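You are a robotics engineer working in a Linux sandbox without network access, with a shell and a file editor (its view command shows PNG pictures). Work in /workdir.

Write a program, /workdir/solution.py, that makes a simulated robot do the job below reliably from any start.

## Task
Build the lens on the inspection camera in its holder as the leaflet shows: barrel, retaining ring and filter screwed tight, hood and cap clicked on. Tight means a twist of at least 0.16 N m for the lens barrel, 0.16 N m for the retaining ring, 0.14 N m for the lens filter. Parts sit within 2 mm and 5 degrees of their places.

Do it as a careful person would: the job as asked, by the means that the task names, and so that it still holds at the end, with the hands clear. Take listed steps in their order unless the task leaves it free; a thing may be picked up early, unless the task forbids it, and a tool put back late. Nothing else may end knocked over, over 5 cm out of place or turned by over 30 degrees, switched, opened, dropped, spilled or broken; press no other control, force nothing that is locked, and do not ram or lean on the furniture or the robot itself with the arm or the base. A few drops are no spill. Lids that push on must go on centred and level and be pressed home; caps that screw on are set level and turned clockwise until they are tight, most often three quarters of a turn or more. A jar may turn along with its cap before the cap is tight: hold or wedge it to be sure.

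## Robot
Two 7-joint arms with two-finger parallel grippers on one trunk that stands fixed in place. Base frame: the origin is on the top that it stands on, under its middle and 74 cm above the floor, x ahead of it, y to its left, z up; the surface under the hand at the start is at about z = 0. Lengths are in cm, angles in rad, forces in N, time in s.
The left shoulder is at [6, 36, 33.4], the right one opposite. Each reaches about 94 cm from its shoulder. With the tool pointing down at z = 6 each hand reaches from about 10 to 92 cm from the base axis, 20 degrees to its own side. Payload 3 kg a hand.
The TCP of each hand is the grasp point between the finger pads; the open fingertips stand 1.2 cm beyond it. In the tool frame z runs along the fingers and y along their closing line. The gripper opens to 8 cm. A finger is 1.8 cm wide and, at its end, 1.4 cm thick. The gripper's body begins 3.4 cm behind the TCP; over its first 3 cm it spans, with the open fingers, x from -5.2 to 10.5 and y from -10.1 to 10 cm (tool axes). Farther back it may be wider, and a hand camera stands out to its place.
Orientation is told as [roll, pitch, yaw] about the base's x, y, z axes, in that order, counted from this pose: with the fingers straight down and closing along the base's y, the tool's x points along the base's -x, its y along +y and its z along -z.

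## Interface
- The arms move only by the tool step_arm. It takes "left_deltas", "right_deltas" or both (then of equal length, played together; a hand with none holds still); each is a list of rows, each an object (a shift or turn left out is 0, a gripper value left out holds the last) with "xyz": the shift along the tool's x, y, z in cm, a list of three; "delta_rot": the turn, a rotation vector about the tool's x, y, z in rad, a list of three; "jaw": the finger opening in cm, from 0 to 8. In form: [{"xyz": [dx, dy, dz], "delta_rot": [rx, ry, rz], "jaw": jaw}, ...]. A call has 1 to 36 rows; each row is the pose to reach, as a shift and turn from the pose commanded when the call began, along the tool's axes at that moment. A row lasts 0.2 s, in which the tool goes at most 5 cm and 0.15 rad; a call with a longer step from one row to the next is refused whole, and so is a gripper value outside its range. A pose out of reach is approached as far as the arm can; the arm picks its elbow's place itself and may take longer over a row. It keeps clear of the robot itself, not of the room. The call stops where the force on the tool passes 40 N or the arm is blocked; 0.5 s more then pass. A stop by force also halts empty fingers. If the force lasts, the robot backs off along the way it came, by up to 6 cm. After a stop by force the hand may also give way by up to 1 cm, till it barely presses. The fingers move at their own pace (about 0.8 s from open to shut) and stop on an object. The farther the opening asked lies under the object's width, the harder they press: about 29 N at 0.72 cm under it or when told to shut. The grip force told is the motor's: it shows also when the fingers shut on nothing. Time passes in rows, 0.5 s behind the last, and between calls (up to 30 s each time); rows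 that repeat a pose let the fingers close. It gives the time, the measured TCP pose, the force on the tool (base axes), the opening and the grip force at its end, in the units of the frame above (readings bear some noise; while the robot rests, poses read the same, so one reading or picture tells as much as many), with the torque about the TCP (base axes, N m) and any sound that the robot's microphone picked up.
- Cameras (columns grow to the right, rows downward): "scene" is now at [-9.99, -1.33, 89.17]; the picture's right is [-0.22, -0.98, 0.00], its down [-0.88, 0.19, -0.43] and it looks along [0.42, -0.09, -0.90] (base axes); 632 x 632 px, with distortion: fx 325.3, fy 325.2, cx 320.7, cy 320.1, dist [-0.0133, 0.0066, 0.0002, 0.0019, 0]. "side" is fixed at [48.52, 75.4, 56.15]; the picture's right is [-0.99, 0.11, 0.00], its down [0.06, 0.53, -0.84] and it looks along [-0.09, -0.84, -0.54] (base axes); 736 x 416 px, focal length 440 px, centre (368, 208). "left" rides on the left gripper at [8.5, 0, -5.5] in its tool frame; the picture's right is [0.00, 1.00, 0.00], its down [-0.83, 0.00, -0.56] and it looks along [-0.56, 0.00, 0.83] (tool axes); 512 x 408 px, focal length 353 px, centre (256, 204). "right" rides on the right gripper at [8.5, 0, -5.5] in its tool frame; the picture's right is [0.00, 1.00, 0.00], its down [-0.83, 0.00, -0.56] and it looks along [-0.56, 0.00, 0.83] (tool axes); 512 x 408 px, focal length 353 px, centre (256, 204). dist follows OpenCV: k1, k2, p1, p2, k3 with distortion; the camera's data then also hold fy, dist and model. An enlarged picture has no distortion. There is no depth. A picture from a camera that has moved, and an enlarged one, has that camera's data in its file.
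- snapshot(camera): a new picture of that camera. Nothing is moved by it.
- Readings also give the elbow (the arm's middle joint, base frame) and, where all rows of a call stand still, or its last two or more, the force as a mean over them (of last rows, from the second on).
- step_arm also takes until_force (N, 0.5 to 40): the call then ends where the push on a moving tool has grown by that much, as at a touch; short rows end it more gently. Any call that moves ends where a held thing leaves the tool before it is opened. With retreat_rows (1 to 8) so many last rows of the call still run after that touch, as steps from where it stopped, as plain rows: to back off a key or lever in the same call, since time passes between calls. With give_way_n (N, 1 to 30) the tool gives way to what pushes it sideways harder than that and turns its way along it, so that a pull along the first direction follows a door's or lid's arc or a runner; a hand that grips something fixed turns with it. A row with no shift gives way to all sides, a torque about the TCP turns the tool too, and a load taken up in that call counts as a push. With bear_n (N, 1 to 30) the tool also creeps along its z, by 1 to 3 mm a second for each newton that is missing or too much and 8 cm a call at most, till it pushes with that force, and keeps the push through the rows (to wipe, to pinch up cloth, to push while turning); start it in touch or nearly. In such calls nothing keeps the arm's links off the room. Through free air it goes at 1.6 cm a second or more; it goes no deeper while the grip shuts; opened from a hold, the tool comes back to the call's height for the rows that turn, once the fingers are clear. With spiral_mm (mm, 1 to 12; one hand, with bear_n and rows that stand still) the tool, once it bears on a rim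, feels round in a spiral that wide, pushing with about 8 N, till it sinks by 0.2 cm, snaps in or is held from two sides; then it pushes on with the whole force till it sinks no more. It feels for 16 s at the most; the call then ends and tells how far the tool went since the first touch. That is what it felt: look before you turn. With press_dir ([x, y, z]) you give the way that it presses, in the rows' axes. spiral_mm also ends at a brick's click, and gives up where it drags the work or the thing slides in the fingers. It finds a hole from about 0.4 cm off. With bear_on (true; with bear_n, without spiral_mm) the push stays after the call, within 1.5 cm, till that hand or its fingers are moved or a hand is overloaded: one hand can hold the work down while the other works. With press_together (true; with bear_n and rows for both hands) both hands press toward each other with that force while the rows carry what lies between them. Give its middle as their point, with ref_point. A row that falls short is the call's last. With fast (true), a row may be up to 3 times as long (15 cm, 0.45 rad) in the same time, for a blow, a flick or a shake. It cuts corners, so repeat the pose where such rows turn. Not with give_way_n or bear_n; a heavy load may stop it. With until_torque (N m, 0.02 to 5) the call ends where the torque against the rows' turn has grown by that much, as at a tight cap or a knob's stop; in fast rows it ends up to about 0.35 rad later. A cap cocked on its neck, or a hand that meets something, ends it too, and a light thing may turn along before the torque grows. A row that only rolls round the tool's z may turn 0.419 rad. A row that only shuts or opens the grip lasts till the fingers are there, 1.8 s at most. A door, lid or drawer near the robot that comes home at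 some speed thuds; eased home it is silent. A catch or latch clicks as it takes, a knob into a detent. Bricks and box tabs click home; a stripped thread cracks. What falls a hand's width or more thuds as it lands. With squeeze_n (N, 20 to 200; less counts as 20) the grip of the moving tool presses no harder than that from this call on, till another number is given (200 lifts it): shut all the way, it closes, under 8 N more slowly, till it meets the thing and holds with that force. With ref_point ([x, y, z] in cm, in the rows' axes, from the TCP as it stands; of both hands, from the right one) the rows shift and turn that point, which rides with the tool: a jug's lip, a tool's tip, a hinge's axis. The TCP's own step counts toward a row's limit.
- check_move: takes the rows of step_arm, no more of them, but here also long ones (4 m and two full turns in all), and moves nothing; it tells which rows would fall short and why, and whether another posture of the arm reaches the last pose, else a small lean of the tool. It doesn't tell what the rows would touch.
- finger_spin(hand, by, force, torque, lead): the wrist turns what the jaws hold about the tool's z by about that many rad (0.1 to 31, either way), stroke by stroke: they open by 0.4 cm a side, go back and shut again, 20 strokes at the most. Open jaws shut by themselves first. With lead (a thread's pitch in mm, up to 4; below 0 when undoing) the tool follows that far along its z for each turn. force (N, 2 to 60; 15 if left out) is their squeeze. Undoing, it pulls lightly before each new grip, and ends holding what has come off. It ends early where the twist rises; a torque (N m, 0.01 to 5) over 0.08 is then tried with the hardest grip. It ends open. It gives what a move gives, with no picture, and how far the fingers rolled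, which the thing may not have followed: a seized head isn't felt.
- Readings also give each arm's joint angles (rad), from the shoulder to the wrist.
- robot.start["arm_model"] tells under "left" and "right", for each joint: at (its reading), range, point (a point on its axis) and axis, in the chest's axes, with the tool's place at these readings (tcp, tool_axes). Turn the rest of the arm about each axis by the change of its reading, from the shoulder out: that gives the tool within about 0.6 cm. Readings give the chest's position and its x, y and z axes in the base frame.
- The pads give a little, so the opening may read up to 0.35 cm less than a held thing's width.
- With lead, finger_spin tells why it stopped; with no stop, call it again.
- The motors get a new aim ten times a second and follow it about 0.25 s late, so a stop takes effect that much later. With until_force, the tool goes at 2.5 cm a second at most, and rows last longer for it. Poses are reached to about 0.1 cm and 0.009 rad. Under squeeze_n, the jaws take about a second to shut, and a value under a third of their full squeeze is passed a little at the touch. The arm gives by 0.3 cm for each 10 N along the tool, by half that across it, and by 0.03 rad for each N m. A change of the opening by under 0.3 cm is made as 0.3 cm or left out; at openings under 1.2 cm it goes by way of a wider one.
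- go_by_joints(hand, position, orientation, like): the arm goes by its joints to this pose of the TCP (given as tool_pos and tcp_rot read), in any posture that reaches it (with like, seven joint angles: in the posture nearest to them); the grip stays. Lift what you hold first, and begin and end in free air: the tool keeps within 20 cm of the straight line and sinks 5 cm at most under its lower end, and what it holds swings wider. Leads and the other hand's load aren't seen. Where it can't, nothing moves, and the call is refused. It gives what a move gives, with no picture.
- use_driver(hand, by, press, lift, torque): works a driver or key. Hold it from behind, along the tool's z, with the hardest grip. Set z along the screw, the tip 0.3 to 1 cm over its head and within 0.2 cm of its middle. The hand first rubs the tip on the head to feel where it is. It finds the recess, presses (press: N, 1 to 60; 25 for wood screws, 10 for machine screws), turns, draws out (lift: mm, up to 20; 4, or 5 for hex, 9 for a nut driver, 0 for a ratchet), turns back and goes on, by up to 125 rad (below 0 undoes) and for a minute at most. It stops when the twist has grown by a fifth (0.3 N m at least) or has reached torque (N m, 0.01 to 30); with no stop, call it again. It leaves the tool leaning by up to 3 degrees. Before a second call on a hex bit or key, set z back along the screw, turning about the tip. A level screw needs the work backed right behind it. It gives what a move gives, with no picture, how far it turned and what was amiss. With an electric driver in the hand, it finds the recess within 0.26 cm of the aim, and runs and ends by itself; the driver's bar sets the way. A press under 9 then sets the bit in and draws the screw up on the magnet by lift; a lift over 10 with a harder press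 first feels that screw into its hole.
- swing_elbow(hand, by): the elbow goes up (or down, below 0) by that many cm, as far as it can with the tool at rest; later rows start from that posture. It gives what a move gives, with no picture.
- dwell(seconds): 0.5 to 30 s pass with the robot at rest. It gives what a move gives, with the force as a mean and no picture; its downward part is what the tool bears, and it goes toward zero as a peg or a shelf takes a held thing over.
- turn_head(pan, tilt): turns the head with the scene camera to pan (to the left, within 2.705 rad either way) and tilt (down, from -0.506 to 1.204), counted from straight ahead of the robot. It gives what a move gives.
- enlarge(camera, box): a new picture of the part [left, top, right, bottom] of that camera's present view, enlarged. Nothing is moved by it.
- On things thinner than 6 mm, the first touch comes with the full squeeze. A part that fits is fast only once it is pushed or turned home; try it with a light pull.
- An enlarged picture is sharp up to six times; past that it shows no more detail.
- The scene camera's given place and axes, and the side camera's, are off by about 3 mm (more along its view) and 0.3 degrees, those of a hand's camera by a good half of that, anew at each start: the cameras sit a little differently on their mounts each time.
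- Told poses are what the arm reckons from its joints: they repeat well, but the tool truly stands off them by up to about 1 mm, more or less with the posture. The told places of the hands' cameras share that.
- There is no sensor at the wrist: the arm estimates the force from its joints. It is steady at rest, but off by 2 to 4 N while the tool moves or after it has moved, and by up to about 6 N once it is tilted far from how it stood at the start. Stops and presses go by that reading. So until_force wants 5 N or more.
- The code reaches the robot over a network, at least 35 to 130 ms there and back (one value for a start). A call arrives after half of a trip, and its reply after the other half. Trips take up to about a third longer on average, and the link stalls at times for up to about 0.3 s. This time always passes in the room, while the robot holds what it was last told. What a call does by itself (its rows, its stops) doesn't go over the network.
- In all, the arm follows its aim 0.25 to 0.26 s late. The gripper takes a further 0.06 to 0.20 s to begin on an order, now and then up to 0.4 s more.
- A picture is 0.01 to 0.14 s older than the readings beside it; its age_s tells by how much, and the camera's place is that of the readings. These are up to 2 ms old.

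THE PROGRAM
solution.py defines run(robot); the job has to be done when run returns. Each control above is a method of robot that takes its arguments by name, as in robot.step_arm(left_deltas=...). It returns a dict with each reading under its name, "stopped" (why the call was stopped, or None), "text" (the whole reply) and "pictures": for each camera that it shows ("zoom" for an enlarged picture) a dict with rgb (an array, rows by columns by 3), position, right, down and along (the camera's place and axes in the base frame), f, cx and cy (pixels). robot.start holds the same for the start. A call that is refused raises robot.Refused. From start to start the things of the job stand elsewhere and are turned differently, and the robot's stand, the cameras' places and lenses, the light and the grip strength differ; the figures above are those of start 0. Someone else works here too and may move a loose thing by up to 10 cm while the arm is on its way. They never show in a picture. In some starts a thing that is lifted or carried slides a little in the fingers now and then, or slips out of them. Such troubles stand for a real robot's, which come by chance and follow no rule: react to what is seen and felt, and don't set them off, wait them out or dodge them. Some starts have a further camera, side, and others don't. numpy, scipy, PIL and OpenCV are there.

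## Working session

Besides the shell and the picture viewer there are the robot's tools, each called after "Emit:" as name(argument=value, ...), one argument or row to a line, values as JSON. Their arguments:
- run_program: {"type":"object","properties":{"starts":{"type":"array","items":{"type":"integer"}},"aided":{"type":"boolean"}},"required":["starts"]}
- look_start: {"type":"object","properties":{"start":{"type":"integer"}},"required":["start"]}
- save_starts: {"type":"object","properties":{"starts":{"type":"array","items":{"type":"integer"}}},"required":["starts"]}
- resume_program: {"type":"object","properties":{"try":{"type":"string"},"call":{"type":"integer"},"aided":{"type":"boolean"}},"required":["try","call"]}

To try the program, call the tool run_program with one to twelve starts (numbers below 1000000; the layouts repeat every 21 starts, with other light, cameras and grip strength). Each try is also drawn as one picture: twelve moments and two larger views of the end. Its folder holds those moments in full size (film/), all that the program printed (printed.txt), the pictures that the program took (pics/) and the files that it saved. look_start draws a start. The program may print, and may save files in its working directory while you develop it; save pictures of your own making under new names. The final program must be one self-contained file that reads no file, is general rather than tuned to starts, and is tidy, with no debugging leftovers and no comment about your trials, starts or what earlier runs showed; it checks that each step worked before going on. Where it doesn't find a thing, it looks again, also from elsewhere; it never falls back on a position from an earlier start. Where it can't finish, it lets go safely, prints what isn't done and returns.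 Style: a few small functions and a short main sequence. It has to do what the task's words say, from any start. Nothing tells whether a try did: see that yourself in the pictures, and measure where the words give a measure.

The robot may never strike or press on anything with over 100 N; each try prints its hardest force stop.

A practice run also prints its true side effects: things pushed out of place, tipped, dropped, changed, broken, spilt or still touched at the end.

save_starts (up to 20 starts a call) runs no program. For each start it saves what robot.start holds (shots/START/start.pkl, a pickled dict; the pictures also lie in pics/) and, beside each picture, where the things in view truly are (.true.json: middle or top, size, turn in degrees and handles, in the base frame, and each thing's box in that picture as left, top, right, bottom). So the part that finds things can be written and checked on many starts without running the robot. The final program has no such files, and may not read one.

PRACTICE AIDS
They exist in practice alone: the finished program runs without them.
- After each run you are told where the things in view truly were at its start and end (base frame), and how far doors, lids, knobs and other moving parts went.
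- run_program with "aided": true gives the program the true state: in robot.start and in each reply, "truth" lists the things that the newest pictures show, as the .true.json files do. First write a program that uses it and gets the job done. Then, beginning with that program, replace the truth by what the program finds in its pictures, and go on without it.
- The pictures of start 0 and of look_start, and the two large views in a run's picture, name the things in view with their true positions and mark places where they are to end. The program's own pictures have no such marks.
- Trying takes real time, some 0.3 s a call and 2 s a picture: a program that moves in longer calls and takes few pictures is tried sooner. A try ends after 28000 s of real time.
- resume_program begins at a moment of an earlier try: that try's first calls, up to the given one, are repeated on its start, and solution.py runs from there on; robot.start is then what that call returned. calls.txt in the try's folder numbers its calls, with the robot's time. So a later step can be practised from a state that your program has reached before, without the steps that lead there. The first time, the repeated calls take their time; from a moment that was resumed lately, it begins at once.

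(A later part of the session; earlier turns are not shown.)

Emit:
run_program(
  starts=[1012,1013,1014,1015,1016,1017,1018,1019,1020,1021,1022,1023],
)

```text
start 1012: the program ran to its end; ended at 1562 s after 916 calls; force stops 0; side effects: none; picture: runs/052_start1012/film.png
truly, at the start (base frame, cm): rear lens cell middle [28.6, 42.8, 0.7], turned 123.0 degrees; short spacer middle [24.8, 18.7, 1.4], turned -74.0 degrees; second lens cell middle [55.3, 30.4, 0.8], turned -1.0 degrees; aperture stop middle [55.6, 24.0, 0.7], turned -75.0 degrees; third lens cell middle [40.3, -4.5, 0.7], turned 88.0 degrees; long spacer middle [7.8, 11.0, 0.9], turned 160.0 degrees; front lens cell middle [31.3, 21.2, 1.6], turned -90.0 degrees; iris ring middle [12.5, -11.8, 0.7], turned 50.0 degrees; scale ring middle [41.3, -50.3, 0.6], turned 79.0 degrees; focus ring middle [37.5, -33.0, 2.6], turned -84.0 degrees; lens barrel middle [50.9, -30.8, 2.2], turned 40.0 degrees; retaining ring middle [30.5, -14.5, 1.8], turned -135.0 degrees; lens filter middle [27.2, -28.6, 1.5], turned 101.0 degrees; lens hood middle [21.4, -4.1, 1.3], turned -129.0 degrees; dust cap middle [38.6, 8.5, 1.5], turned 2.0 degrees; leaflet middle [57.9, -2.6, 13.3], turned -92.0 degrees
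truly, at the end (base frame, cm): rear lens cell middle [30.8, -2.8, 5.5], turned 45.0 degrees; short spacer middle [30.8, -2.8, 6.4], turned -131.0 degrees; second lens cell middle [30.8, -2.8, 7.4], turned -59.0 degrees; aperture stop middle [30.8, -2.9, 8.4], turned -147.0 degrees; third lens cell middle [30.8, -2.9, 9.4], turned 77.0 degrees; long spacer middle [30.8, -2.9, 10.6], turned -142.0 degrees; front lens cell middle [30.8, -2.9, 11.9], turned -123.0 degrees; iris ring middle [30.8, -2.8, 6.0], turned 13.0 degrees; scale ring middle [30.8, -2.9, 7.3], turned 162.0 degrees; focus ring middle [30.8, -2.8, 9.7], turned -41.0 degrees; lens barrel middle [30.8, -2.8, 8.5], turned -140.0 degrees; retaining ring middle [30.8, -2.8, 12.7], turned -152.0 degrees; lens filter middle [30.8, -2.8, 13.8], turned 134.0 degrees; lens hood middle [30.8, -2.8, 15.4], turned -160.0 degrees; dust cap middle [30.8, -2.8, 16.9], turned -14.0 degrees; kit tray middle [32.0, -27.3, 0.9], turned -90.0 degrees

start 1013: the program ran to its end; ended at 2090 s after 1517 calls; force stops 0; side effects: none; picture: runs/052_start1013/film.png
truly, at the start (base frame, cm): rear lens cell middle [30.3, 27.6, 1.5], turned 150.0 degrees; short spacer middle [47.7, 39.4, 0.6], turned -151.0 degrees; second lens cell middle [36.2, 54.5, 0.8], turned 100.0 degrees; aperture stop middle [38.2, 4.6, 0.7], turned 177.0 degrees; third lens cell middle [21.1, 26.0, 1.5], turned -73.0 degrees; long spacer middle [22.7, 44.7, 1.7], turned 66.0 degrees; front lens cell middle [40.1, 25.1, 0.8], turned -158.0 degrees; iris ring middle [31.8, -20.8, 1.5], turned -64.0 degrees; scale ring middle [14.0, -11.8, 0.6], turned 174.0 degrees; focus ring middle [31.7, -8.0, 2.6], turned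 93.0 degrees; lens barrel middle [35.3, -39.6, 2.2], turned -13.0 degrees; retaining ring middle [11.1, 12.7, 1.0], turned 115.0 degrees; lens filter middle [22.7, -4.6, 1.5], turned 31.0 degrees; lens hood middle [44.9, -24.3, 1.3], turned 94.0 degrees; dust cap middle [10.5, 21.3, 0.7], turned -79.0 degrees; leaflet middle [54.6, 8.0, 13.3], turned -92.0 degrees
truly, at the end (base frame, cm): rear lens cell middle [25.8, 7.2, 5.5], turned 145.0 degrees; short spacer middle [25.9, 7.2, 6.4], turned 172.0 degrees; aperture stop middle [25.8, 7.1, 8.4], turned 100.0 degrees; third lens cell middle [25.8, 7.2, 9.4], turned -170.0 degrees; long spacer middle [25.8, 7.2, 10.6], turned -137.0 degrees; front lens cell middle [25.8, 7.2, 11.9], turned 156.0 degrees; iris ring middle [25.8, 7.2, 6.0], turned -34.0 degrees; scale ring middle [25.8, 7.2, 7.3], turned -123.0 degrees; focus ring middle [25.8, 7.2, 9.7], turned 107.0 degrees; lens barrel middle [25.8, 7.2, 8.5], turned 165.0 degrees; retaining ring middle [25.8, 7.2, 12.7], turned 148.0 degrees; lens filter middle [25.8, 7.2, 13.8], turned 74.0 degrees; lens hood middle [25.8, 7.2, 15.4], turned 143.0 degrees; dust cap middle [25.8, 7.2, 16.9], turned -132.0 degrees

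start 1014: the program ran to its end; ended at 1831 s after 1095 calls; force stops 0; side effects: none; picture: runs/052_start1014/film.png
truly, at the start (base frame, cm): rear lens cell middle [41.7, 51.6, 0.7], turned 137.0 degrees; short spacer middle [49.6, 38.2, 0.6], turned 164.0 degrees; second lens cell middle [36.9, 27.8, 1.6], turned -56.0 degrees; aperture stop middle [45.2, 23.7, 0.7], turned -3.0 degrees; third lens cell middle [10.5, 9.6, 0.7], turned -72.0 degrees; long spacer middle [19.6, 43.6, 0.9], turned -157.0 degrees; front lens cell middle [26.1, 22.4, 1.6], turned 146.0 degrees; iris ring middle [7.9, -18.8, 0.7], turned 2.0 degrees; scale ring middle [39.7, -31.7, 1.4], turned 179.0 degrees; focus ring middle [37.8, -22.0, 2.6], turned -128.0 degrees; lens barrel middle [39.2, -6.7, 3.0], turned 57.0 degrees; retaining ring middle [43.3, 5.4, 1.0], turned -172.0 degrees; lens filter middle [31.7, -5.7, 1.5], turned 2.0 degrees; lens hood middle [18.2, -8.2, 1.3], turned 173.0 degrees; dust cap middle [20.8, 8.6, 0.7], turned -53.0 degrees; leaflet middle [59.5, -1.1, 13.3], turned -89.0 degrees
truly, at the end (base frame, cm): rear lens cell middle [30.8, 7.2, 5.5], turned 49.0 degrees; short spacer middle [30.8, 7.1, 6.4], turned 116.0 degrees; second lens cell middle [30.8, 7.1, 7.4], turned -84.0 degrees; aperture stop middle [30.8, 7.1, 8.4], turned -60.0 degrees; third lens cell middle [30.8, 7.1, 9.4], turned -11.0 degrees; long spacer middle [30.8, 7.1, 10.6], turned -30.0 degrees; front lens cell middle [30.8, 7.1, 11.9], turned 115.0 degrees; iris ring middle [30.8, 7.2, 6.0], turned 172.0 degrees; scale ring middle [30.8, 7.2, 7.3], turned -135.0 degrees; focus ring middle [30.8, 7.3, 9.7], turned -86.0 degrees; lens barrel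 middle [30.8, 7.2, 8.5], turned -156.0 degrees; retaining ring middle [30.8, 7.2, 12.7], turned -144.0 degrees; lens filter middle [30.8, 7.2, 13.8], turned 33.0 degrees; lens hood middle [30.8, 7.2, 15.4], turned -166.0 degrees; dust cap middle [30.8, 7.2, 16.9], turned -23.0 degrees; kit tray middle [35.3, -18.0, 0.9], turned -92.0 degrees

start 1015: the program ran to its end; ended at 1401 s after 964 calls; force stops 0; side effects: none; picture: runs/052_start1015/film.png
truly, at the start (base frame, cm): rear lens cell middle [19.7, 27.7, 0.7], turned -43.0 degrees; short spacer middle [42.0, 0.8, 0.6], turned -67.0 degrees; second lens cell middle [39.4, 23.0, 1.6], turned 85.0 degrees; aperture stop middle [44.1, 39.2, 0.7], turned 152.0 degrees; third lens cell middle [34.9, 16.6, 1.5], turned 36.0 degrees; long spacer middle [27.9, 43.5, 0.9], turned 91.0 degrees; front lens cell middle [28.4, 9.7, 1.6], turned -26.0 degrees; iris ring middle [28.6, -28.9, 1.5], turned 25.0 degrees; scale ring middle [25.4, -47.3, 0.6], turned -107.0 degrees; focus ring middle [34.1, -39.7, 2.6], turned 74.0 degrees; lens barrel middle [38.7, -51.1, 2.2], turned 20.0 degrees; retaining ring middle [19.9, -2.1, 1.0], turned -26.0 degrees; lens filter middle [15.4, -26.1, 0.7], turned -124.0 degrees; lens hood middle [37.8, -19.8, 2.1], turned 26.0 degrees; dust cap middle [8.4, 9.4, 0.7], turned 70.0 degrees; leaflet middle [59.3, -12.8, 13.3], turned -96.0 degrees
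truly, at the end (base frame, cm): rear lens cell middle [30.8, -2.8, 5.5], turned 168.0 degrees; short spacer middle [30.9, -2.8, 6.4], turned -73.0 degrees; second lens cell middle [30.8, -2.8, 7.4], turned 28.0 degrees; aperture stop middle [30.8, -2.8, 8.4], turned 96.0 degrees; third lens cell middle [30.8, -2.8, 9.4], turned 10.0 degrees; long spacer middle [30.8, -2.8, 10.6], turned 15.0 degrees; front lens cell middle [30.8, -2.8, 11.9], turned -21.0 degrees; iris ring middle [30.9, -2.8, 6.0], turned 57.0 degrees; scale ring middle [30.8, -2.8, 7.3], turned 26.0 degrees; focus ring middle [30.8, -2.8, 9.7], turned 135.0 degrees; lens barrel middle [30.8, -2.8, 8.5], turned 18.0 degrees; retaining ring middle [30.8, -2.8, 12.7], turned -13.0 degrees; lens filter middle [30.8, -2.8, 13.8], turned 160.0 degrees; lens hood middle [30.8, -2.8, 15.4], turned 60.0 degrees; dust cap middle [30.8, -2.8, 16.9], turned 153.0 degrees; leaflet middle [59.3, -12.8, 13.3], turned -96.0 degrees

start 1016: the program ran to its end; ended at 1242 s after 750 calls; force stops 0; side effects: none; picture: runs/052_start1016/film.png
truly, at the start (base frame, cm): rear lens cell middle [48.5, 10.7, 0.7], turned 26.0 degrees; short spacer middle [9.6, 2.1, 0.6], turned 16.0 degrees; second lens cell middle [28.9, 4.3, 1.6], turned 25.0 degrees; aperture stop middle [34.7, 34.6, 0.7], turned 60.0 degrees; third lens cell middle [9.4, 14.1, 0.7], turned 44.0 degrees; long spacer middle [36.3, 16.3, 1.7], turned -67.0 degrees; front lens cell middle [24.5, 13.1, 1.6], turned 75.0 degrees; iris ring middle [31.3, -34.7, 1.5], turned 35.0 degrees; scale ring middle [31.3, -52.7, 1.4], turned -87.0 degrees; focus ring middle [40.5, -46.7, 2.6], turned -42.0 degrees; lens barrel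 middle [14.7, -47.5, 2.2], turned 90.0 degrees; retaining ring middle [20.2, -10.0, 1.0], turned 85.0 degrees; lens filter middle [33.2, -43.7, 1.5], turned -87.0 degrees; lens hood middle [40.9, -31.7, 2.1], turned -136.0 degrees; dust cap middle [36.2, 0.4, 1.5], turned -90.0 degrees; leaflet middle [60.1, -16.6, 13.3], turned -91.0 degrees
truly, at the end (base frame, cm): rear lens cell middle [30.8, -12.8, 5.5], turned -9.0 degrees; short spacer middle [30.9, -12.8, 6.4], turned 102.0 degrees; second lens cell middle [30.9, -12.8, 7.4], turned 13.0 degrees; aperture stop middle [30.9, -12.8, 8.4], turned -8.0 degrees; third lens cell middle [30.9, -12.9, 9.4], turned 92.0 degrees; long spacer middle [30.9, -12.9, 10.6], turned -101.0 degrees; front lens cell middle [30.9, -12.9, 11.9], turned 120.0 degrees; iris ring middle [30.8, -12.8, 6.0], turned 76.0 degrees; scale ring middle [30.8, -12.8, 7.3], turned 5.0 degrees; focus ring middle [30.8, -12.8, 9.7], turned 19.0 degrees; lens barrel middle [30.8, -12.8, 8.5], turned -99.0 degrees; retaining ring middle [30.8, -12.8, 12.7], turned 81.0 degrees; lens filter middle [30.8, -12.8, 13.8], turned -24.0 degrees; lens hood middle [30.8, -12.8, 15.4], turned -103.0 degrees; dust cap middle [30.8, -12.8, 16.9], turned -96.0 degrees; leaflet middle [60.1, -16.6, 13.3], turned -91.0 degrees

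start 1017: the program ran to its end; ended at 1156 s after 730 calls; force stops 0; side effects: none; picture: runs/052_start1017/film.png
truly, at the start (base frame, cm): rear lens cell middle [46.4, 8.0, 0.7], turned 73.0 degrees; short spacer middle [44.9, 42.3, 1.4], turned -142.0 degrees; second lens cell middle [17.7, 42.2, 0.8], turned 56.0 degrees; aperture stop middle [28.3, 32.2, 1.5], turned -144.0 degrees; third lens cell middle [33.8, 42.4, 1.5], turned 74.0 degrees; long spacer middle [34.3, 17.3, 1.7], turned 56.0 degrees; front lens cell middle [47.6, 30.1, 0.8], turned -24.0 degrees; iris ring middle [19.0, -2.0, 0.7], turned 8.0 degrees; scale ring middle [27.8, -29.0, 1.4], turned -90.0 degrees; focus ring middle [36.2, -26.1, 2.6], turned 176.0 degrees; lens barrel middle [28.9, -40.8, 2.2], turned -19.0 degrees; retaining ring middle [13.0, -14.7, 1.0], turned 87.0 degrees; lens filter middle [47.2, -23.0, 0.7], turned -4.0 degrees; lens hood middle [37.8, -7.5, 2.1], turned -166.0 degrees; dust cap middle [18.5, 7.3, 0.7], turned 32.0 degrees; leaflet middle [60.9, 4.5, 13.3], turned -88.0 degrees
truly, at the end (base frame, cm): rear lens cell middle [30.8, 7.2, 5.5], turned 43.0 degrees; short spacer middle [30.7, 7.2, 6.4], turned 155.0 degrees; second lens cell middle [30.8, 7.2, 7.4], turned -81.0 degrees; aperture stop middle [30.8, 7.2, 8.4], turned 174.0 degrees; third lens cell middle [30.8, 7.2, 9.4], turned -28.0 degrees; long spacer middle [30.8, 7.2, 10.6], turned 105.0 degrees; front lens cell middle [30.8, 7.1, 11.9], turned -65.0 degrees; iris ring middle [30.8, 7.2, 6.0], turned 56.0 degrees; scale ring middle [30.8, 7.2, 7.3], turned -83.0 degrees; focus ring middle [30.8, 7.2, 9.7], turned -146.0 degrees; lens barrel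 middle [30.8, 7.2, 8.5], turned -121.0 degrees; retaining ring middle [30.8, 7.2, 12.7], turned 75.0 degrees; lens filter middle [30.8, 7.2, 13.8], turned 33.0 degrees; lens hood middle [30.8, 7.2, 15.4], turned -118.0 degrees; dust cap middle [30.8, 7.2, 16.9], turned 33.0 degrees; kit tray middle [35.1, 30.7, 0.9], turned -99.0 degrees

start 1018: the program ran to its end; ended at 1767 s after 1007 calls; force stops 0; side effects: none; picture: runs/052_start1018/film.png
truly, at the start (base frame, cm): rear lens cell middle [32.2, 7.5, 1.5], turned -15.0 degrees; short spacer middle [26.2, 11.8, 1.4], turned -128.0 degrees; second lens cell middle [24.8, 25.3, 1.6], turned -122.0 degrees; aperture stop middle [5.8, 23.2, 0.7], turned 26.0 degrees; third lens cell middle [39.3, -5.6, 0.7], turned 148.0 degrees; long spacer middle [29.6, 18.2, 1.7], turned 116.0 degrees; front lens cell middle [19.6, 14.3, 0.8], turned -59.0 degrees; iris ring middle [18.1, -3.8, 0.7], turned 146.0 degrees; scale ring middle [37.3, -21.9, 1.4], turned 69.0 degrees; focus ring middle [36.6, -14.5, 2.6], turned 2.0 degrees; lens barrel middle [20.6, -48.3, 2.2], turned 22.0 degrees; retaining ring middle [25.7, -23.1, 1.8], turned 173.0 degrees; lens filter middle [28.9, -37.5, 1.5], turned -141.0 degrees; lens hood middle [16.2, -12.4, 1.3], turned -15.0 degrees; dust cap middle [48.5, 33.4, 0.7], turned -2.0 degrees; leaflet middle [55.1, 0.2, 13.3], turned -92.0 degrees
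truly, at the end (base frame, cm): rear lens cell middle [30.8, -2.8, 5.5], turned 20.0 degrees; short spacer middle [30.8, -2.8, 6.4], turned 174.0 degrees; second lens cell middle [30.8, -2.8, 7.4], turned -175.0 degrees; aperture stop middle [30.8, -2.8, 8.4], turned 32.0 degrees; third lens cell middle [30.9, -2.8, 9.4], turned 176.0 degrees; long spacer middle [30.8, -2.8, 10.6], turned 103.0 degrees; front lens cell middle [30.9, -2.8, 11.9], turned 1.0 degrees; iris ring middle [30.8, -2.8, 6.0], turned 139.0 degrees; scale ring middle [30.8, -2.8, 7.3], turned 152.0 degrees; focus ring middle [30.8, -2.8, 9.7], turned -5.0 degrees; lens barrel middle [30.8, -2.8, 8.5], turned -122.0 degrees; retaining ring middle [30.8, -2.8, 12.7], turned -144.0 degrees; lens filter middle [30.8, -2.8, 13.8], turned -89.0 degrees; lens hood middle [30.8, -2.8, 15.4], turned -23.0 degrees; dust cap middle [30.8, -2.8, 16.9], turned -60.0 degrees; kit tray middle [32.0, -27.3, 0.9], turned -90.0 degrees

start 1019: the program ran to its end; ended at 1467 s after 901 calls; force stops 0; side effects: none; picture: runs/052_start1019/film.png
truly, at the start (base frame, cm): rear lens cell middle [30.1, 39.6, 0.7], turned 176.0 degrees; short spacer middle [22.9, -4.9, 0.6], turned 171.0 degrees; second lens cell middle [24.6, 34.5, 1.6], turned 104.0 degrees; aperture stop middle [35.9, 19.6, 1.5], turned 56.0 degrees; third lens cell middle [39.1, 27.6, 1.5], turned -5.0 degrees; long spacer middle [5.0, 14.3, 0.9], turned -19.0 degrees; front lens cell middle [50.2, 32.1, 0.8], turned -10.0 degrees; iris ring middle [21.5, -24.6, 0.7], turned 153.0 degrees; scale ring middle [31.7, -44.8, 1.4], turned -133.0 degrees; focus ring middle [40.1, -17.7, 2.6], turned 161.0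 degrees; lens barrel middle [39.9, -27.3, 3.0], turned -125.0 degrees; retaining ring middle [29.8, -23.9, 1.8], turned 173.0 degrees; lens filter middle [22.7, -37.4, 0.7], turned 50.0 degrees; lens hood middle [39.9, -3.8, 1.3], turned 103.0 degrees; dust cap middle [30.1, 11.0, 1.5], turned 116.0 degrees; leaflet middle [60.5, -10.5, 13.3], turned -91.0 degrees
truly, at the end (base frame, cm): rear lens cell middle [30.8, -2.8, 5.5], turned 28.0 degrees; short spacer middle [30.8, -2.8, 6.4], turned -147.0 degrees; second lens cell middle [30.8, -2.8, 7.4], turned 10.0 degrees; aperture stop middle [30.8, -2.8, 8.4], turned 25.0 degrees; third lens cell middle [30.8, -2.8, 9.4], turned -65.0 degrees; long spacer middle [30.8, -2.8, 10.6], turned 41.0 degrees; front lens cell middle [30.8, -2.8, 11.9], turned -63.0 degrees; iris ring middle [30.8, -2.8, 6.0], turned -94.0 degrees; scale ring middle [30.8, -2.8, 7.3], turned -146.0 degrees; focus ring middle [30.8, -2.8, 9.7], turned -173.0 degrees; lens barrel middle [30.8, -2.8, 8.5], turned -67.0 degrees; retaining ring middle [30.8, -2.8, 12.7], turned -165.0 degrees; lens filter middle [30.8, -2.8, 13.8], turned -93.0 degrees; lens hood middle [30.8, -2.8, 15.4], turned -53.0 degrees; dust cap middle [30.8, -2.8, 16.9], turned 108.0 degrees; leaflet middle [60.5, -10.5, 13.3], turned -91.0 degrees

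start 1020: the program ran to its end; ended at 1399 s after 896 calls; force stops 0; side effects: none; picture: runs/052_start1020/film.png
truly, at the start (base frame, cm): rear lens cell middle [33.6, 34.5, 1.5], turned -69.0 degrees; short spacer middle [9.5, 21.4, 0.6], turned 78.0 degrees; second lens cell middle [25.5, 52.6, 0.8], turned -154.0 degrees; aperture stop middle [49.8, 35.4, 0.7], turned -31.0 degrees; third lens cell middle [26.6, 40.2, 1.5], turned -87.0 degrees; long spacer middle [48.8, 47.4, 0.9], turned 14.0 degrees; front lens cell middle [25.2, 32.6, 1.6], turned 8.0 degrees; iris ring middle [40.7, 8.7, 0.7], turned -38.0 degrees; scale ring middle [34.7, -15.8, 1.4], turned 176.0 degrees; focus ring middle [25.0, -5.2, 2.6], turned -105.0 degrees; lens barrel middle [36.3, -29.3, 2.9], turned -160.0 degrees; retaining ring middle [48.3, -19.7, 1.0], turned 73.0 degrees; lens filter middle [11.3, -20.8, 0.7], turned 170.0 degrees; lens hood middle [36.8, -7.9, 2.1], turned -113.0 degrees; dust cap middle [14.8, 4.9, 0.7], turned 151.0 degrees; leaflet middle [57.4, 8.1, 13.3], turned -92.0 degrees
truly, at the end (base frame, cm): rear lens cell middle [30.8, 7.2, 5.5], turned -79.0 degrees; second lens cell middle [30.8, 7.2, 7.4], turned 116.0 degrees; aperture stop middle [30.8, 7.2, 8.4], turned -50.0 degrees; third lens cell middle [30.8, 7.1, 9.4], turned -160.0 degrees; long spacer middle [30.8, 7.1, 10.6], turned -53.0 degrees; front lens cell middle [30.8, 7.1, 11.9], turned -32.0 degrees; iris ring middle [30.9, 7.2, 6.0], turned -59.0 degrees; scale ring middle [30.8, 7.2, 7.3], turned -155.0 degrees; focus ring middle [30.8, 7.2, 9.7], turned -106.0 degrees; lens barrel middle [30.8, 7.2, 8.5], turned -105.0 degrees; retaining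 ring middle [30.8, 7.2, 12.7], turned 102.0 degrees; lens filter middle [30.8, 7.2, 13.8], turned -106.0 degrees; lens hood middle [30.8, 7.2, 15.4], turned -73.0 degrees; dust cap middle [30.8, 7.2, 16.9], turned 132.0 degrees; kit tray middle [32.0, -17.3, 0.9], turned -90.0 degrees; kit tray middle [32.0, 31.2, 0.9], turned -90.0 degrees

start 1021: the program ran to its end; ended at 1229 s after 764 calls; force stops 0; side effects: none; picture: runs/052_start1021/film.png
truly, at the start (base frame, cm): rear lens cell middle [24.4, 42.0, 1.5], turned 5.0 degrees; short spacer middle [42.9, 10.7, 0.6], turned -128.0 degrees; second lens cell middle [33.3, 54.3, 0.8], turned 40.0 degrees; aperture stop middle [24.5, 33.3, 1.5], turned 106.0 degrees; third lens cell middle [22.1, 11.0, 0.7], turned 13.0 degrees; long spacer middle [32.4, 41.5, 1.7], turned 28.0 degrees; front lens cell middle [44.3, 23.0, 0.8], turned 147.0 degrees; iris ring middle [17.1, -4.4, 0.7], turned 130.0 degrees; scale ring middle [54.3, -18.4, 0.6], turned -155.0 degrees; focus ring middle [16.5, 3.9, 1.8], turned -168.0 degrees; lens barrel middle [30.1, -22.2, 3.0], turned 84.0 degrees; retaining ring middle [24.5, -41.3, 1.0], turned 119.0 degrees; lens filter middle [8.4, -15.2, 0.7], turned 23.0 degrees; lens hood middle [38.1, -9.2, 2.1], turned -57.0 degrees; dust cap middle [26.6, 20.1, 1.5], turned -135.0 degrees; leaflet middle [60.4, 14.3, 13.3], turned -91.0 degrees
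truly, at the end (base frame, cm): rear lens cell middle [30.8, 7.2, 5.5], turned -39.0 degrees; short spacer middle [30.8, 7.2, 6.4], turned -147.0 degrees; second lens cell middle [30.8, 7.2, 7.4], turned -39.0 degrees; aperture stop middle [30.8, 7.2, 8.4], turned 56.0 degrees; third lens cell middle [30.9, 7.2, 9.4], turned -52.0 degrees; long spacer middle [30.9, 7.2, 10.6], turned -45.0 degrees; front lens cell middle [30.9, 7.2, 11.9], turned 79.0 degrees; iris ring middle [30.9, 7.2, 6.0], turned 148.0 degrees; scale ring middle [30.8, 7.2, 7.3], turned -118.0 degrees; focus ring middle [30.8, 7.2, 9.7], turned 179.0 degrees; lens barrel middle [30.8, 7.2, 8.5], turned -79.0 degrees; retaining ring middle [30.8, 7.2, 12.7], turned -133.0 degrees; lens filter middle [30.8, 7.2, 13.8], turned -29.0 degrees; lens hood middle [30.8, 7.2, 15.4], turned -8.0 degrees; dust cap middle [30.8, 7.2, 16.9], turned -114.0 degrees; kit tray middle [32.0, -17.3, 0.9], turned -90.0 degrees

start 1022: the program ran to its end; ended at 1237 s after 774 calls; force stops 0; side effects: none; picture: runs/052_start1022/film.png
truly, at the start (base frame, cm): rear lens cell middle [39.2, 26.1, 1.5], turned -145.0 degrees; short spacer middle [5.6, 18.1, 0.6], turned -50.0 degrees; second lens cell middle [25.2, 13.9, 1.6], turned 102.0 degrees; aperture stop middle [17.9, -6.4, 0.7], turned -13.0 degrees; third lens cell middle [26.3, 45.3, 0.7], turned -62.0 degrees; long spacer middle [47.2, 28.1, 0.9], turned 50.0 degrees; front lens cell middle [34.3, 16.7, 1.6], turned -155.0 degrees; iris ring middle [18.8, -44.1, 0.7], turned -176.0 degrees; scale ring middle [49.3, -37.6, 0.6], turned 32.0 degrees; focus ring middle [40.5, -0.9, 1.8], turned -100.0 degrees; lens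 barrel middle [15.5, -19.6, 2.1], turned -169.0 degrees; retaining ring middle [10.3, -16.7, 1.0], turned -101.0 degrees; lens filter middle [26.7, -36.5, 1.5], turned 71.0 degrees; lens hood middle [38.9, -18.8, 2.1], turned 66.0 degrees; dust cap middle [36.5, 32.8, 1.5], turned -179.0 degrees; leaflet middle [60.2, -1.7, 13.3], turned -92.0 degrees
truly, at the end (base frame, cm): rear lens cell middle [30.8, -2.8, 5.5], turned 160.0 degrees; short spacer middle [30.8, -2.8, 6.4], turned 160.0 degrees; second lens cell middle [30.8, -2.8, 7.4], turned 155.0 degrees; aperture stop middle [30.8, -2.8, 8.4], turned -30.0 degrees; third lens cell middle [30.8, -2.8, 9.4], turned -139.0 degrees; long spacer middle [30.8, -2.9, 10.6], turned 4.0 degrees; front lens cell middle [30.8, -2.9, 11.9], turned -180.0 degrees; iris ring middle [30.8, -2.8, 6.0], turned 42.0 degrees; scale ring middle [30.8, -2.8, 7.3], turned 85.0 degrees; focus ring middle [30.8, -2.8, 9.7], turned -96.0 degrees; lens barrel middle [30.8, -2.8, 8.5], turned 38.0 degrees; retaining ring middle [30.8, -2.8, 12.7], turned 154.0 degrees; lens filter middle [30.8, -2.8, 13.8], turned 153.0 degrees; lens hood middle [30.8, -2.8, 15.4], turned 118.0 degrees; dust cap middle [30.8, -2.8, 16.9], turned 175.0 degrees; kit tray middle [32.0, -27.3, 0.9], turned -90.0 degrees

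start 1023: the program ran to its end; ended at 1176 s after 754 calls; force stops 0; side effects: none; picture: runs/052_start1023/film.png
truly, at the start (base frame, cm): rear lens cell middle [37.9, 18.7, 1.5], turned 43.0 degrees; short spacer middle [26.8, -2.5, 1.4], turned 5.0 degrees; second lens cell middle [46.9, 29.1, 0.8], turned 118.0 degrees; aperture stop middle [46.1, 4.6, 0.7], turned 111.0 degrees; third lens cell middle [17.0, -8.5, 0.7], turned -94.0 degrees; long spacer middle [26.6, 21.8, 1.7], turned 81.0 degrees; front lens cell middle [8.6, 19.9, 0.8], turned 69.0 degrees; iris ring middle [47.1, -36.6, 0.7], turned -65.0 degrees; scale ring middle [35.9, -62.1, 0.6], turned 171.0 degrees; focus ring middle [41.4, -11.8, 1.8], turned 154.0 degrees; lens barrel middle [17.4, -21.0, 2.2], turned -113.0 degrees; retaining ring middle [32.2, -41.9, 1.8], turned 49.0 degrees; lens filter middle [52.0, -47.4, 0.7], turned -179.0 degrees; lens hood middle [25.6, -32.0, 2.1], turned -65.0 degrees; dust cap middle [12.9, 3.1, 0.7], turned -140.0 degrees; leaflet middle [60.6, -7.6, 13.3], turned -93.0 degrees
truly, at the end (base frame, cm): rear lens cell middle [30.8, -12.8, 5.5], turned -1.0 degrees; short spacer middle [30.8, -12.8, 6.4], turned 30.0 degrees; second lens cell middle [30.8, -12.9, 7.4], turned 64.0 degrees; aperture stop middle [30.8, -12.9, 8.4], turned 64.0 degrees; third lens cell middle [30.8, -12.8, 9.4], turned -79.0 degrees; long spacer middle [30.8, -12.8, 10.6], turned 46.0 degrees; front lens cell middle [30.8, -12.8, 11.9], turned -12.0 degrees; iris ring middle [30.8, -12.8, 6.0], turned -24.0 degrees; scale ring middle [30.7, -12.8, 7.3], turned -108.0 degrees; focus ring middle [30.8, -12.8, 9.7], turned 155.0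 degrees; lens barrel middle [30.8, -12.8, 8.5], turned 64.0 degrees; retaining ring middle [30.8, -12.8, 12.7], turned 101.0 degrees; lens filter middle [30.8, -12.8, 13.8], turned -126.0 degrees; lens hood middle [30.8, -12.8, 15.4], turned -36.0 degrees; dust cap middle [30.8, -12.8, 16.9], turned -64.0 degrees; leaflet middle [60.6, -7.6, 13.3], turned -93.0 degrees
```

```bash
cd /workdir; md5sum solution.py old/final_v3.py runs/052_*/solution.py | awk '{print $1}' | uniq -c
for d in runs/052_start*; do echo "$d printed=[$(cat $d/printed.txt | tr '\n' ' ')] spins=$(grep -c finger_spin $d/calls.txt) snapshots=$(grep -c snapshot $d/calls.txt)"; done; head -5 runs/052_start1013/calls.txt; grep finger_spin runs/052_start1013/calls.txt; ls runs/052_start1013 runs/052_start1013/film
```

```text
     14 c59a4d25c42897b8b0e6100949c10830
runs/052_start1012 printed=[] spins=6 snapshots=48
runs/052_start1013 printed=[] spins=6 snapshots=104
runs/052_start1014 printed=[] spins=6 snapshots=85
runs/052_start1015 printed=[] spins=6 snapshots=48
runs/052_start1016 printed=[] spins=6 snapshots=28
runs/052_start1017 printed=[] spins=6 snapshots=28
runs/052_start1018 printed=[] spins=6 snapshots=72
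runs/052_start1019 printed=[] spins=6 snapshots=48
runs/052_start1020 printed=[] spins=6 snapshots=47
runs/052_start1021 printed=[] spins=6 snapshots=28
runs/052_start1022 printed=[] spins=6 snapshots=28
runs/052_start1023 printed=[] spins=6 snapshots=28
1 0.1 s check_move
2 1.6 s go_by_joints
3 1.7 s check_move
4 4.0 s go_by_joints
5 4.1 s check_move
634 755.5 s finger_spin
636 817.3 s finger_spin
765 1075.2 s finger_spin
767 1128.6 s finger_spin
1244 1933.6 s finger_spin
1246 1964.9 s finger_spin
runs/052_start1013:
calls.txt
film
film.png
pics
printed.txt
solution.py

runs/052_start1013/film:
00_0s.png
01_47s.png
02_114s.png
03_181s.png
04_283s.png
05_434s.png
06_665s.png
07_864s.png
08_1075s.png
09_1324s.png
10_1810s.png
11_2090s.png
```

View /workdir/runs/052_start1013/film.png

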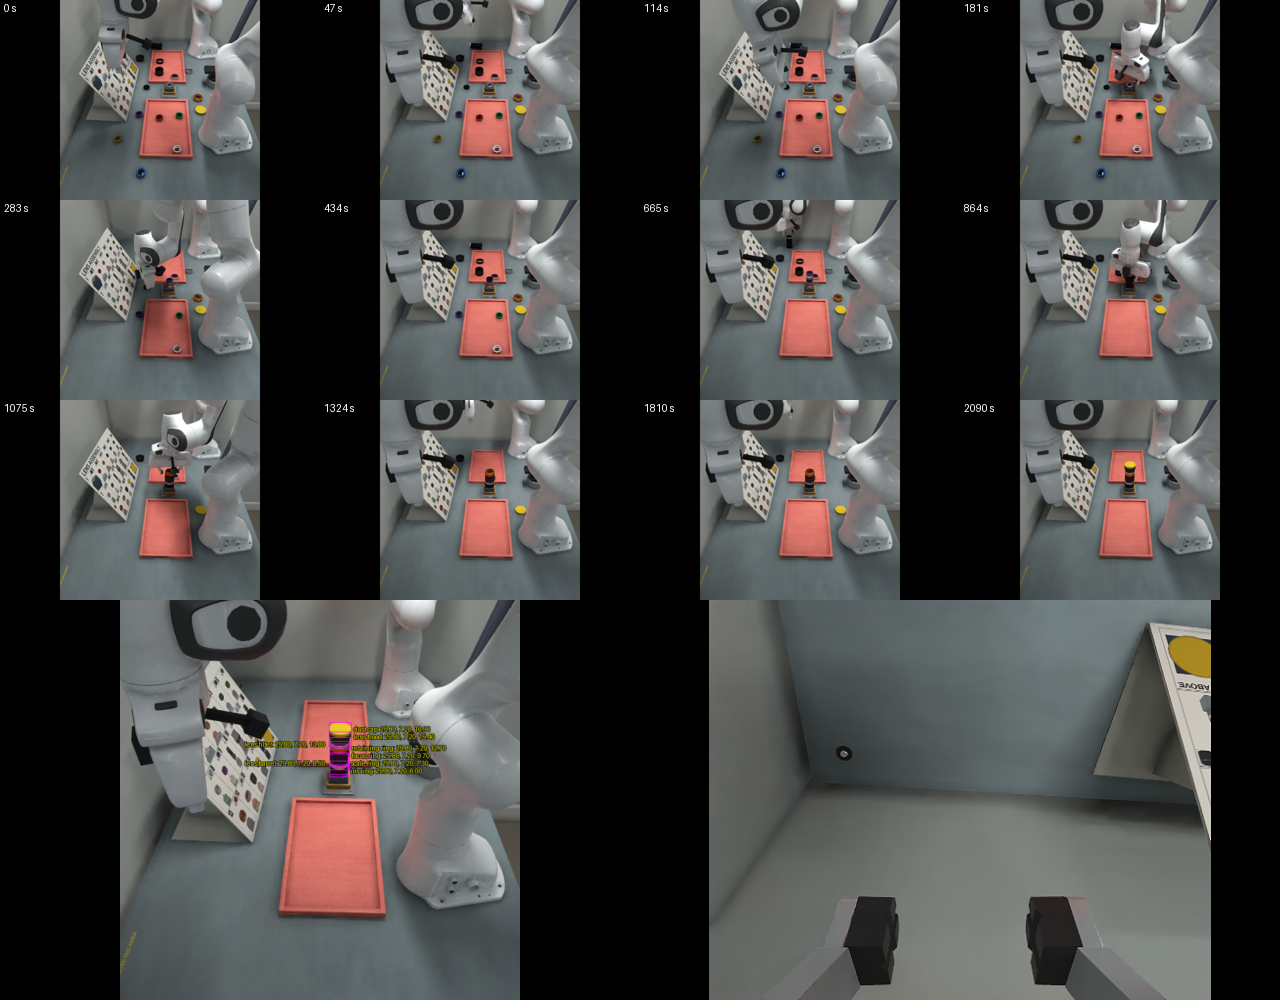

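View /workdir/runs/052_start1020/film.png

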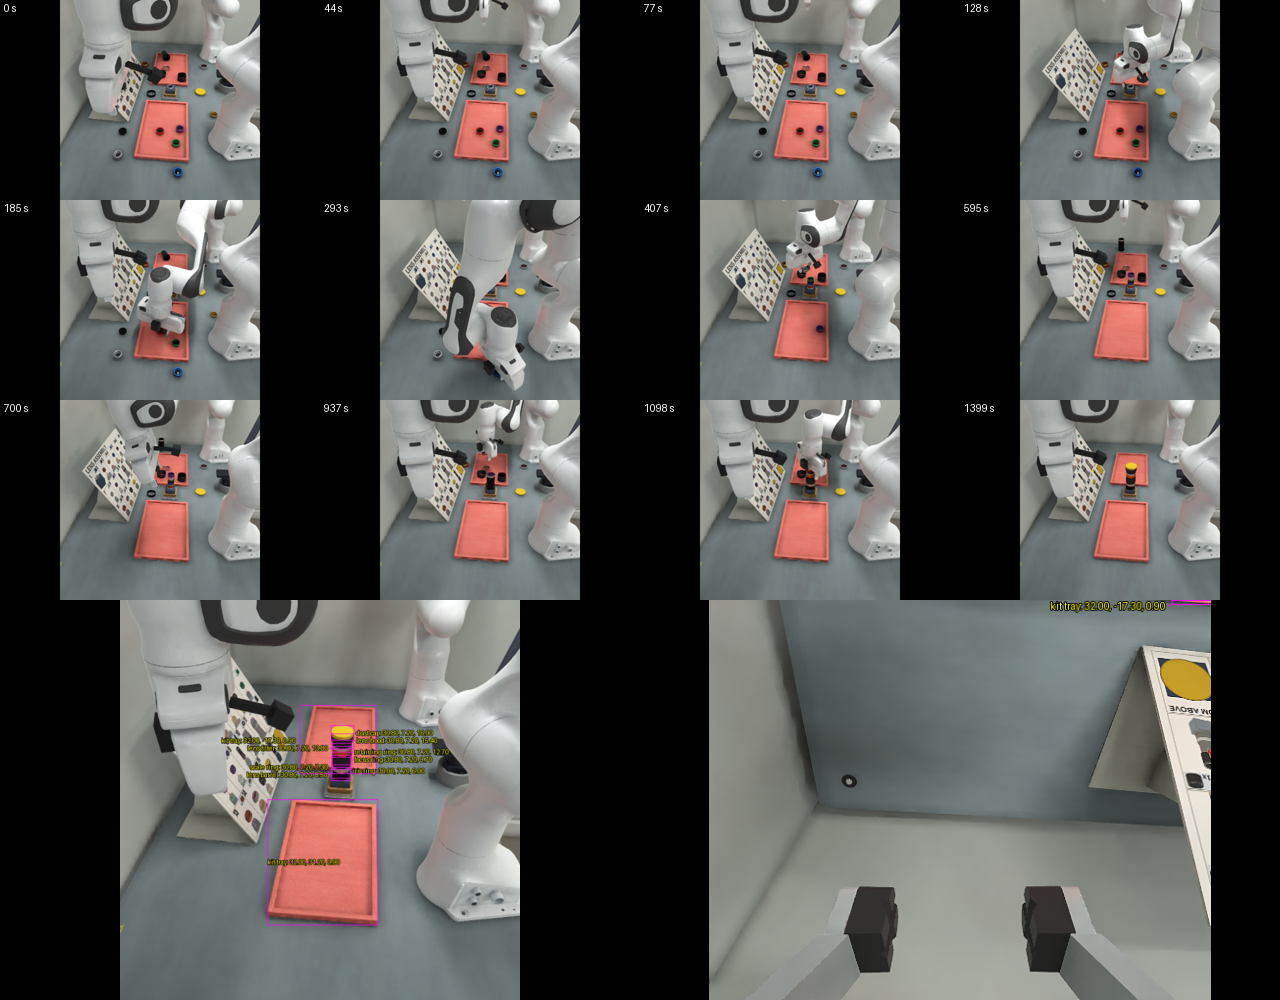

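```bash
cd /workdir && md5sum solution.py old/final_v3.py && wc -l solution.py && ls -d runs/052_* && ls runs/052_*1013* && head -c 2500 runs/052_*1013*/calls.txt
```

```text
c59a4d25c42897b8b0e6100949c10830  solution.py
c59a4d25c42897b8b0e6100949c10830  old/final_v3.py
1616 solution.py
runs/052_start1012
runs/052_start1013
runs/052_start1014
runs/052_start1015
runs/052_start1016
runs/052_start1017
runs/052_start1018
runs/052_start1019
runs/052_start1020
runs/052_start1021
runs/052_start1022
runs/052_start1023
calls.txt
film
film.png
pics
printed.txt
solution.py
1 0.1 s check_move
2 1.6 s go_by_joints
3 1.7 s check_move
4 4.0 s go_by_joints
5 4.1 s check_move
6 6.5 s go_by_joints
7 6.6 s snapshot
8 6.7 s check_move
9 7.8 s go_by_joints
10 7.9 s snapshot
11 8.0 s check_move
12 9.2 s go_by_joints
13 9.3 s snapshot
14 9.4 s check_move
15 11.8 s go_by_joints
16 11.9 s snapshot
17 12.0 s check_move
18 13.2 s go_by_joints
19 13.3 s snapshot
20 13.4 s check_move
21 14.7 s go_by_joints
22 14.8 s snapshot
23 14.9 s check_move
24 17.4 s go_by_joints
25 19.2 s go_by_joints
26 19.3 s snapshot
27 19.4 s check_move
28 21.2 s go_by_joints
29 23.0 s go_by_joints
30 23.1 s check_move
31 25.7 s go_by_joints
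32 25.8 s snapshot
33 25.9 s check_move
34 27.0 s go_by_joints
35 27.1 s snapshot
36 27.2 s check_move
37 28.4 s go_by_joints
38 28.5 s snapshot
39 28.6 s check_move
40 30.3 s go_by_joints
41 30.4 s snapshot
42 30.4 s check_move
43 31.7 s go_by_joints
44 31.7 s snapshot
45 31.8 s check_move
46 33.1 s go_by_joints
47 33.2 s snapshot
48 33.3 s check_move
49 35.1 s go_by_joints
50 36.9 s go_by_joints
51 37.0 s snapshot
52 39.6 s check_move
53 41.6 s go_by_joints
54 41.6 s snapshot
55 41.8 s enlarge
56 43.1 s enlarge
57 44.3 s enlarge
58 45.5 s check_move
59 46.7 s go_by_joints
60 46.8 s snapshot
61 47.0 s enlarge
62 48.4 s enlarge
63 49.6 s enlarge
64 50.9 s enlarge
65 52.5 s enlarge
66 54.0 s enlarge
67 55.0 s enlarge
68 56.1 s check_move
69 57.5 s go_by_joints
70 57.6 s snapshot
71 57.7 s enlarge
72 59.0 s enlarge
73 60.2 s enlarge
74 61.4 s enlarge
75 62.4 s enlarge
76 63.6 s enlarge
77 64.6 s check_move
78 66.5 s go_by_joints
79 66.5 s snapshot
80 66.7 s enlarge
81 68.0 s enlarge
82 69.2 s enlarge
83 70.5 s enlarge
84 71.9 s enlarge
85 72.9 s enlarge
86 73.8 s check_move
87 75.1 s go_by_joints
88 75.2 s snapshot
89 75.3 s enlarge
90 76.5 s enlarge
91 77.7 s check_move
92 79.0 s go_by_joints
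93 79.1 s snapshot
94 79.3 s enlarge
95 80.4 s check_move
96 82.2 s go_by_joints
97 84.0 s go_by_joints
98 84.0 s snapshot
99 84.2 s enlarge
100 85.2 s enlarge
101 86.0 s check_move
102 87.9 s go_by_joints
103 89.7 s go_by_joints
104 89.8 s check_move
105 92.3 s go_by_joints
106 92.3 s snapshot
107 92.5 s enlarge
108 93.8 s enlarge
109 94.7 s check_move
110 95.9 s go_by_joints
111 96.0 s snapshot
112 96.1 s enlarge
113 97.4 s enlarge
114 98.3 s check_move
115 99.5 s go_by_joints
116 99.6 s snapshot
117 99.8 s enlarge
118 100.9 s enlarge
119 102.2 s enlarge
120 103.2 s enlarge
121 104.3 s enlarge
122 105.5 s check_move
123 107.3 s go_by_joint
```

```bash
cd /workdir && for d in runs/052_*; do echo "== $d: $(wc -l < $d/calls.txt) calls"; grep -n -i -E "left the|leaves|slip|thud|drop|fell|lost" $d/calls.txt | cut -c1-260; done
```

```text
== runs/052_start1012: 911 calls
== runs/052_start1013: 1347 calls
== runs/052_start1014: 1092 calls
== runs/052_start1015: 904 calls
== runs/052_start1016: 746 calls
== runs/052_start1017: 728 calls
== runs/052_start1018: 1004 calls
== runs/052_start1019: 896 calls
== runs/052_start1020: 893 calls
== runs/052_start1021: 761 calls
== runs/052_start1022: 772 calls
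== runs/052_start1023: 751 calls
```

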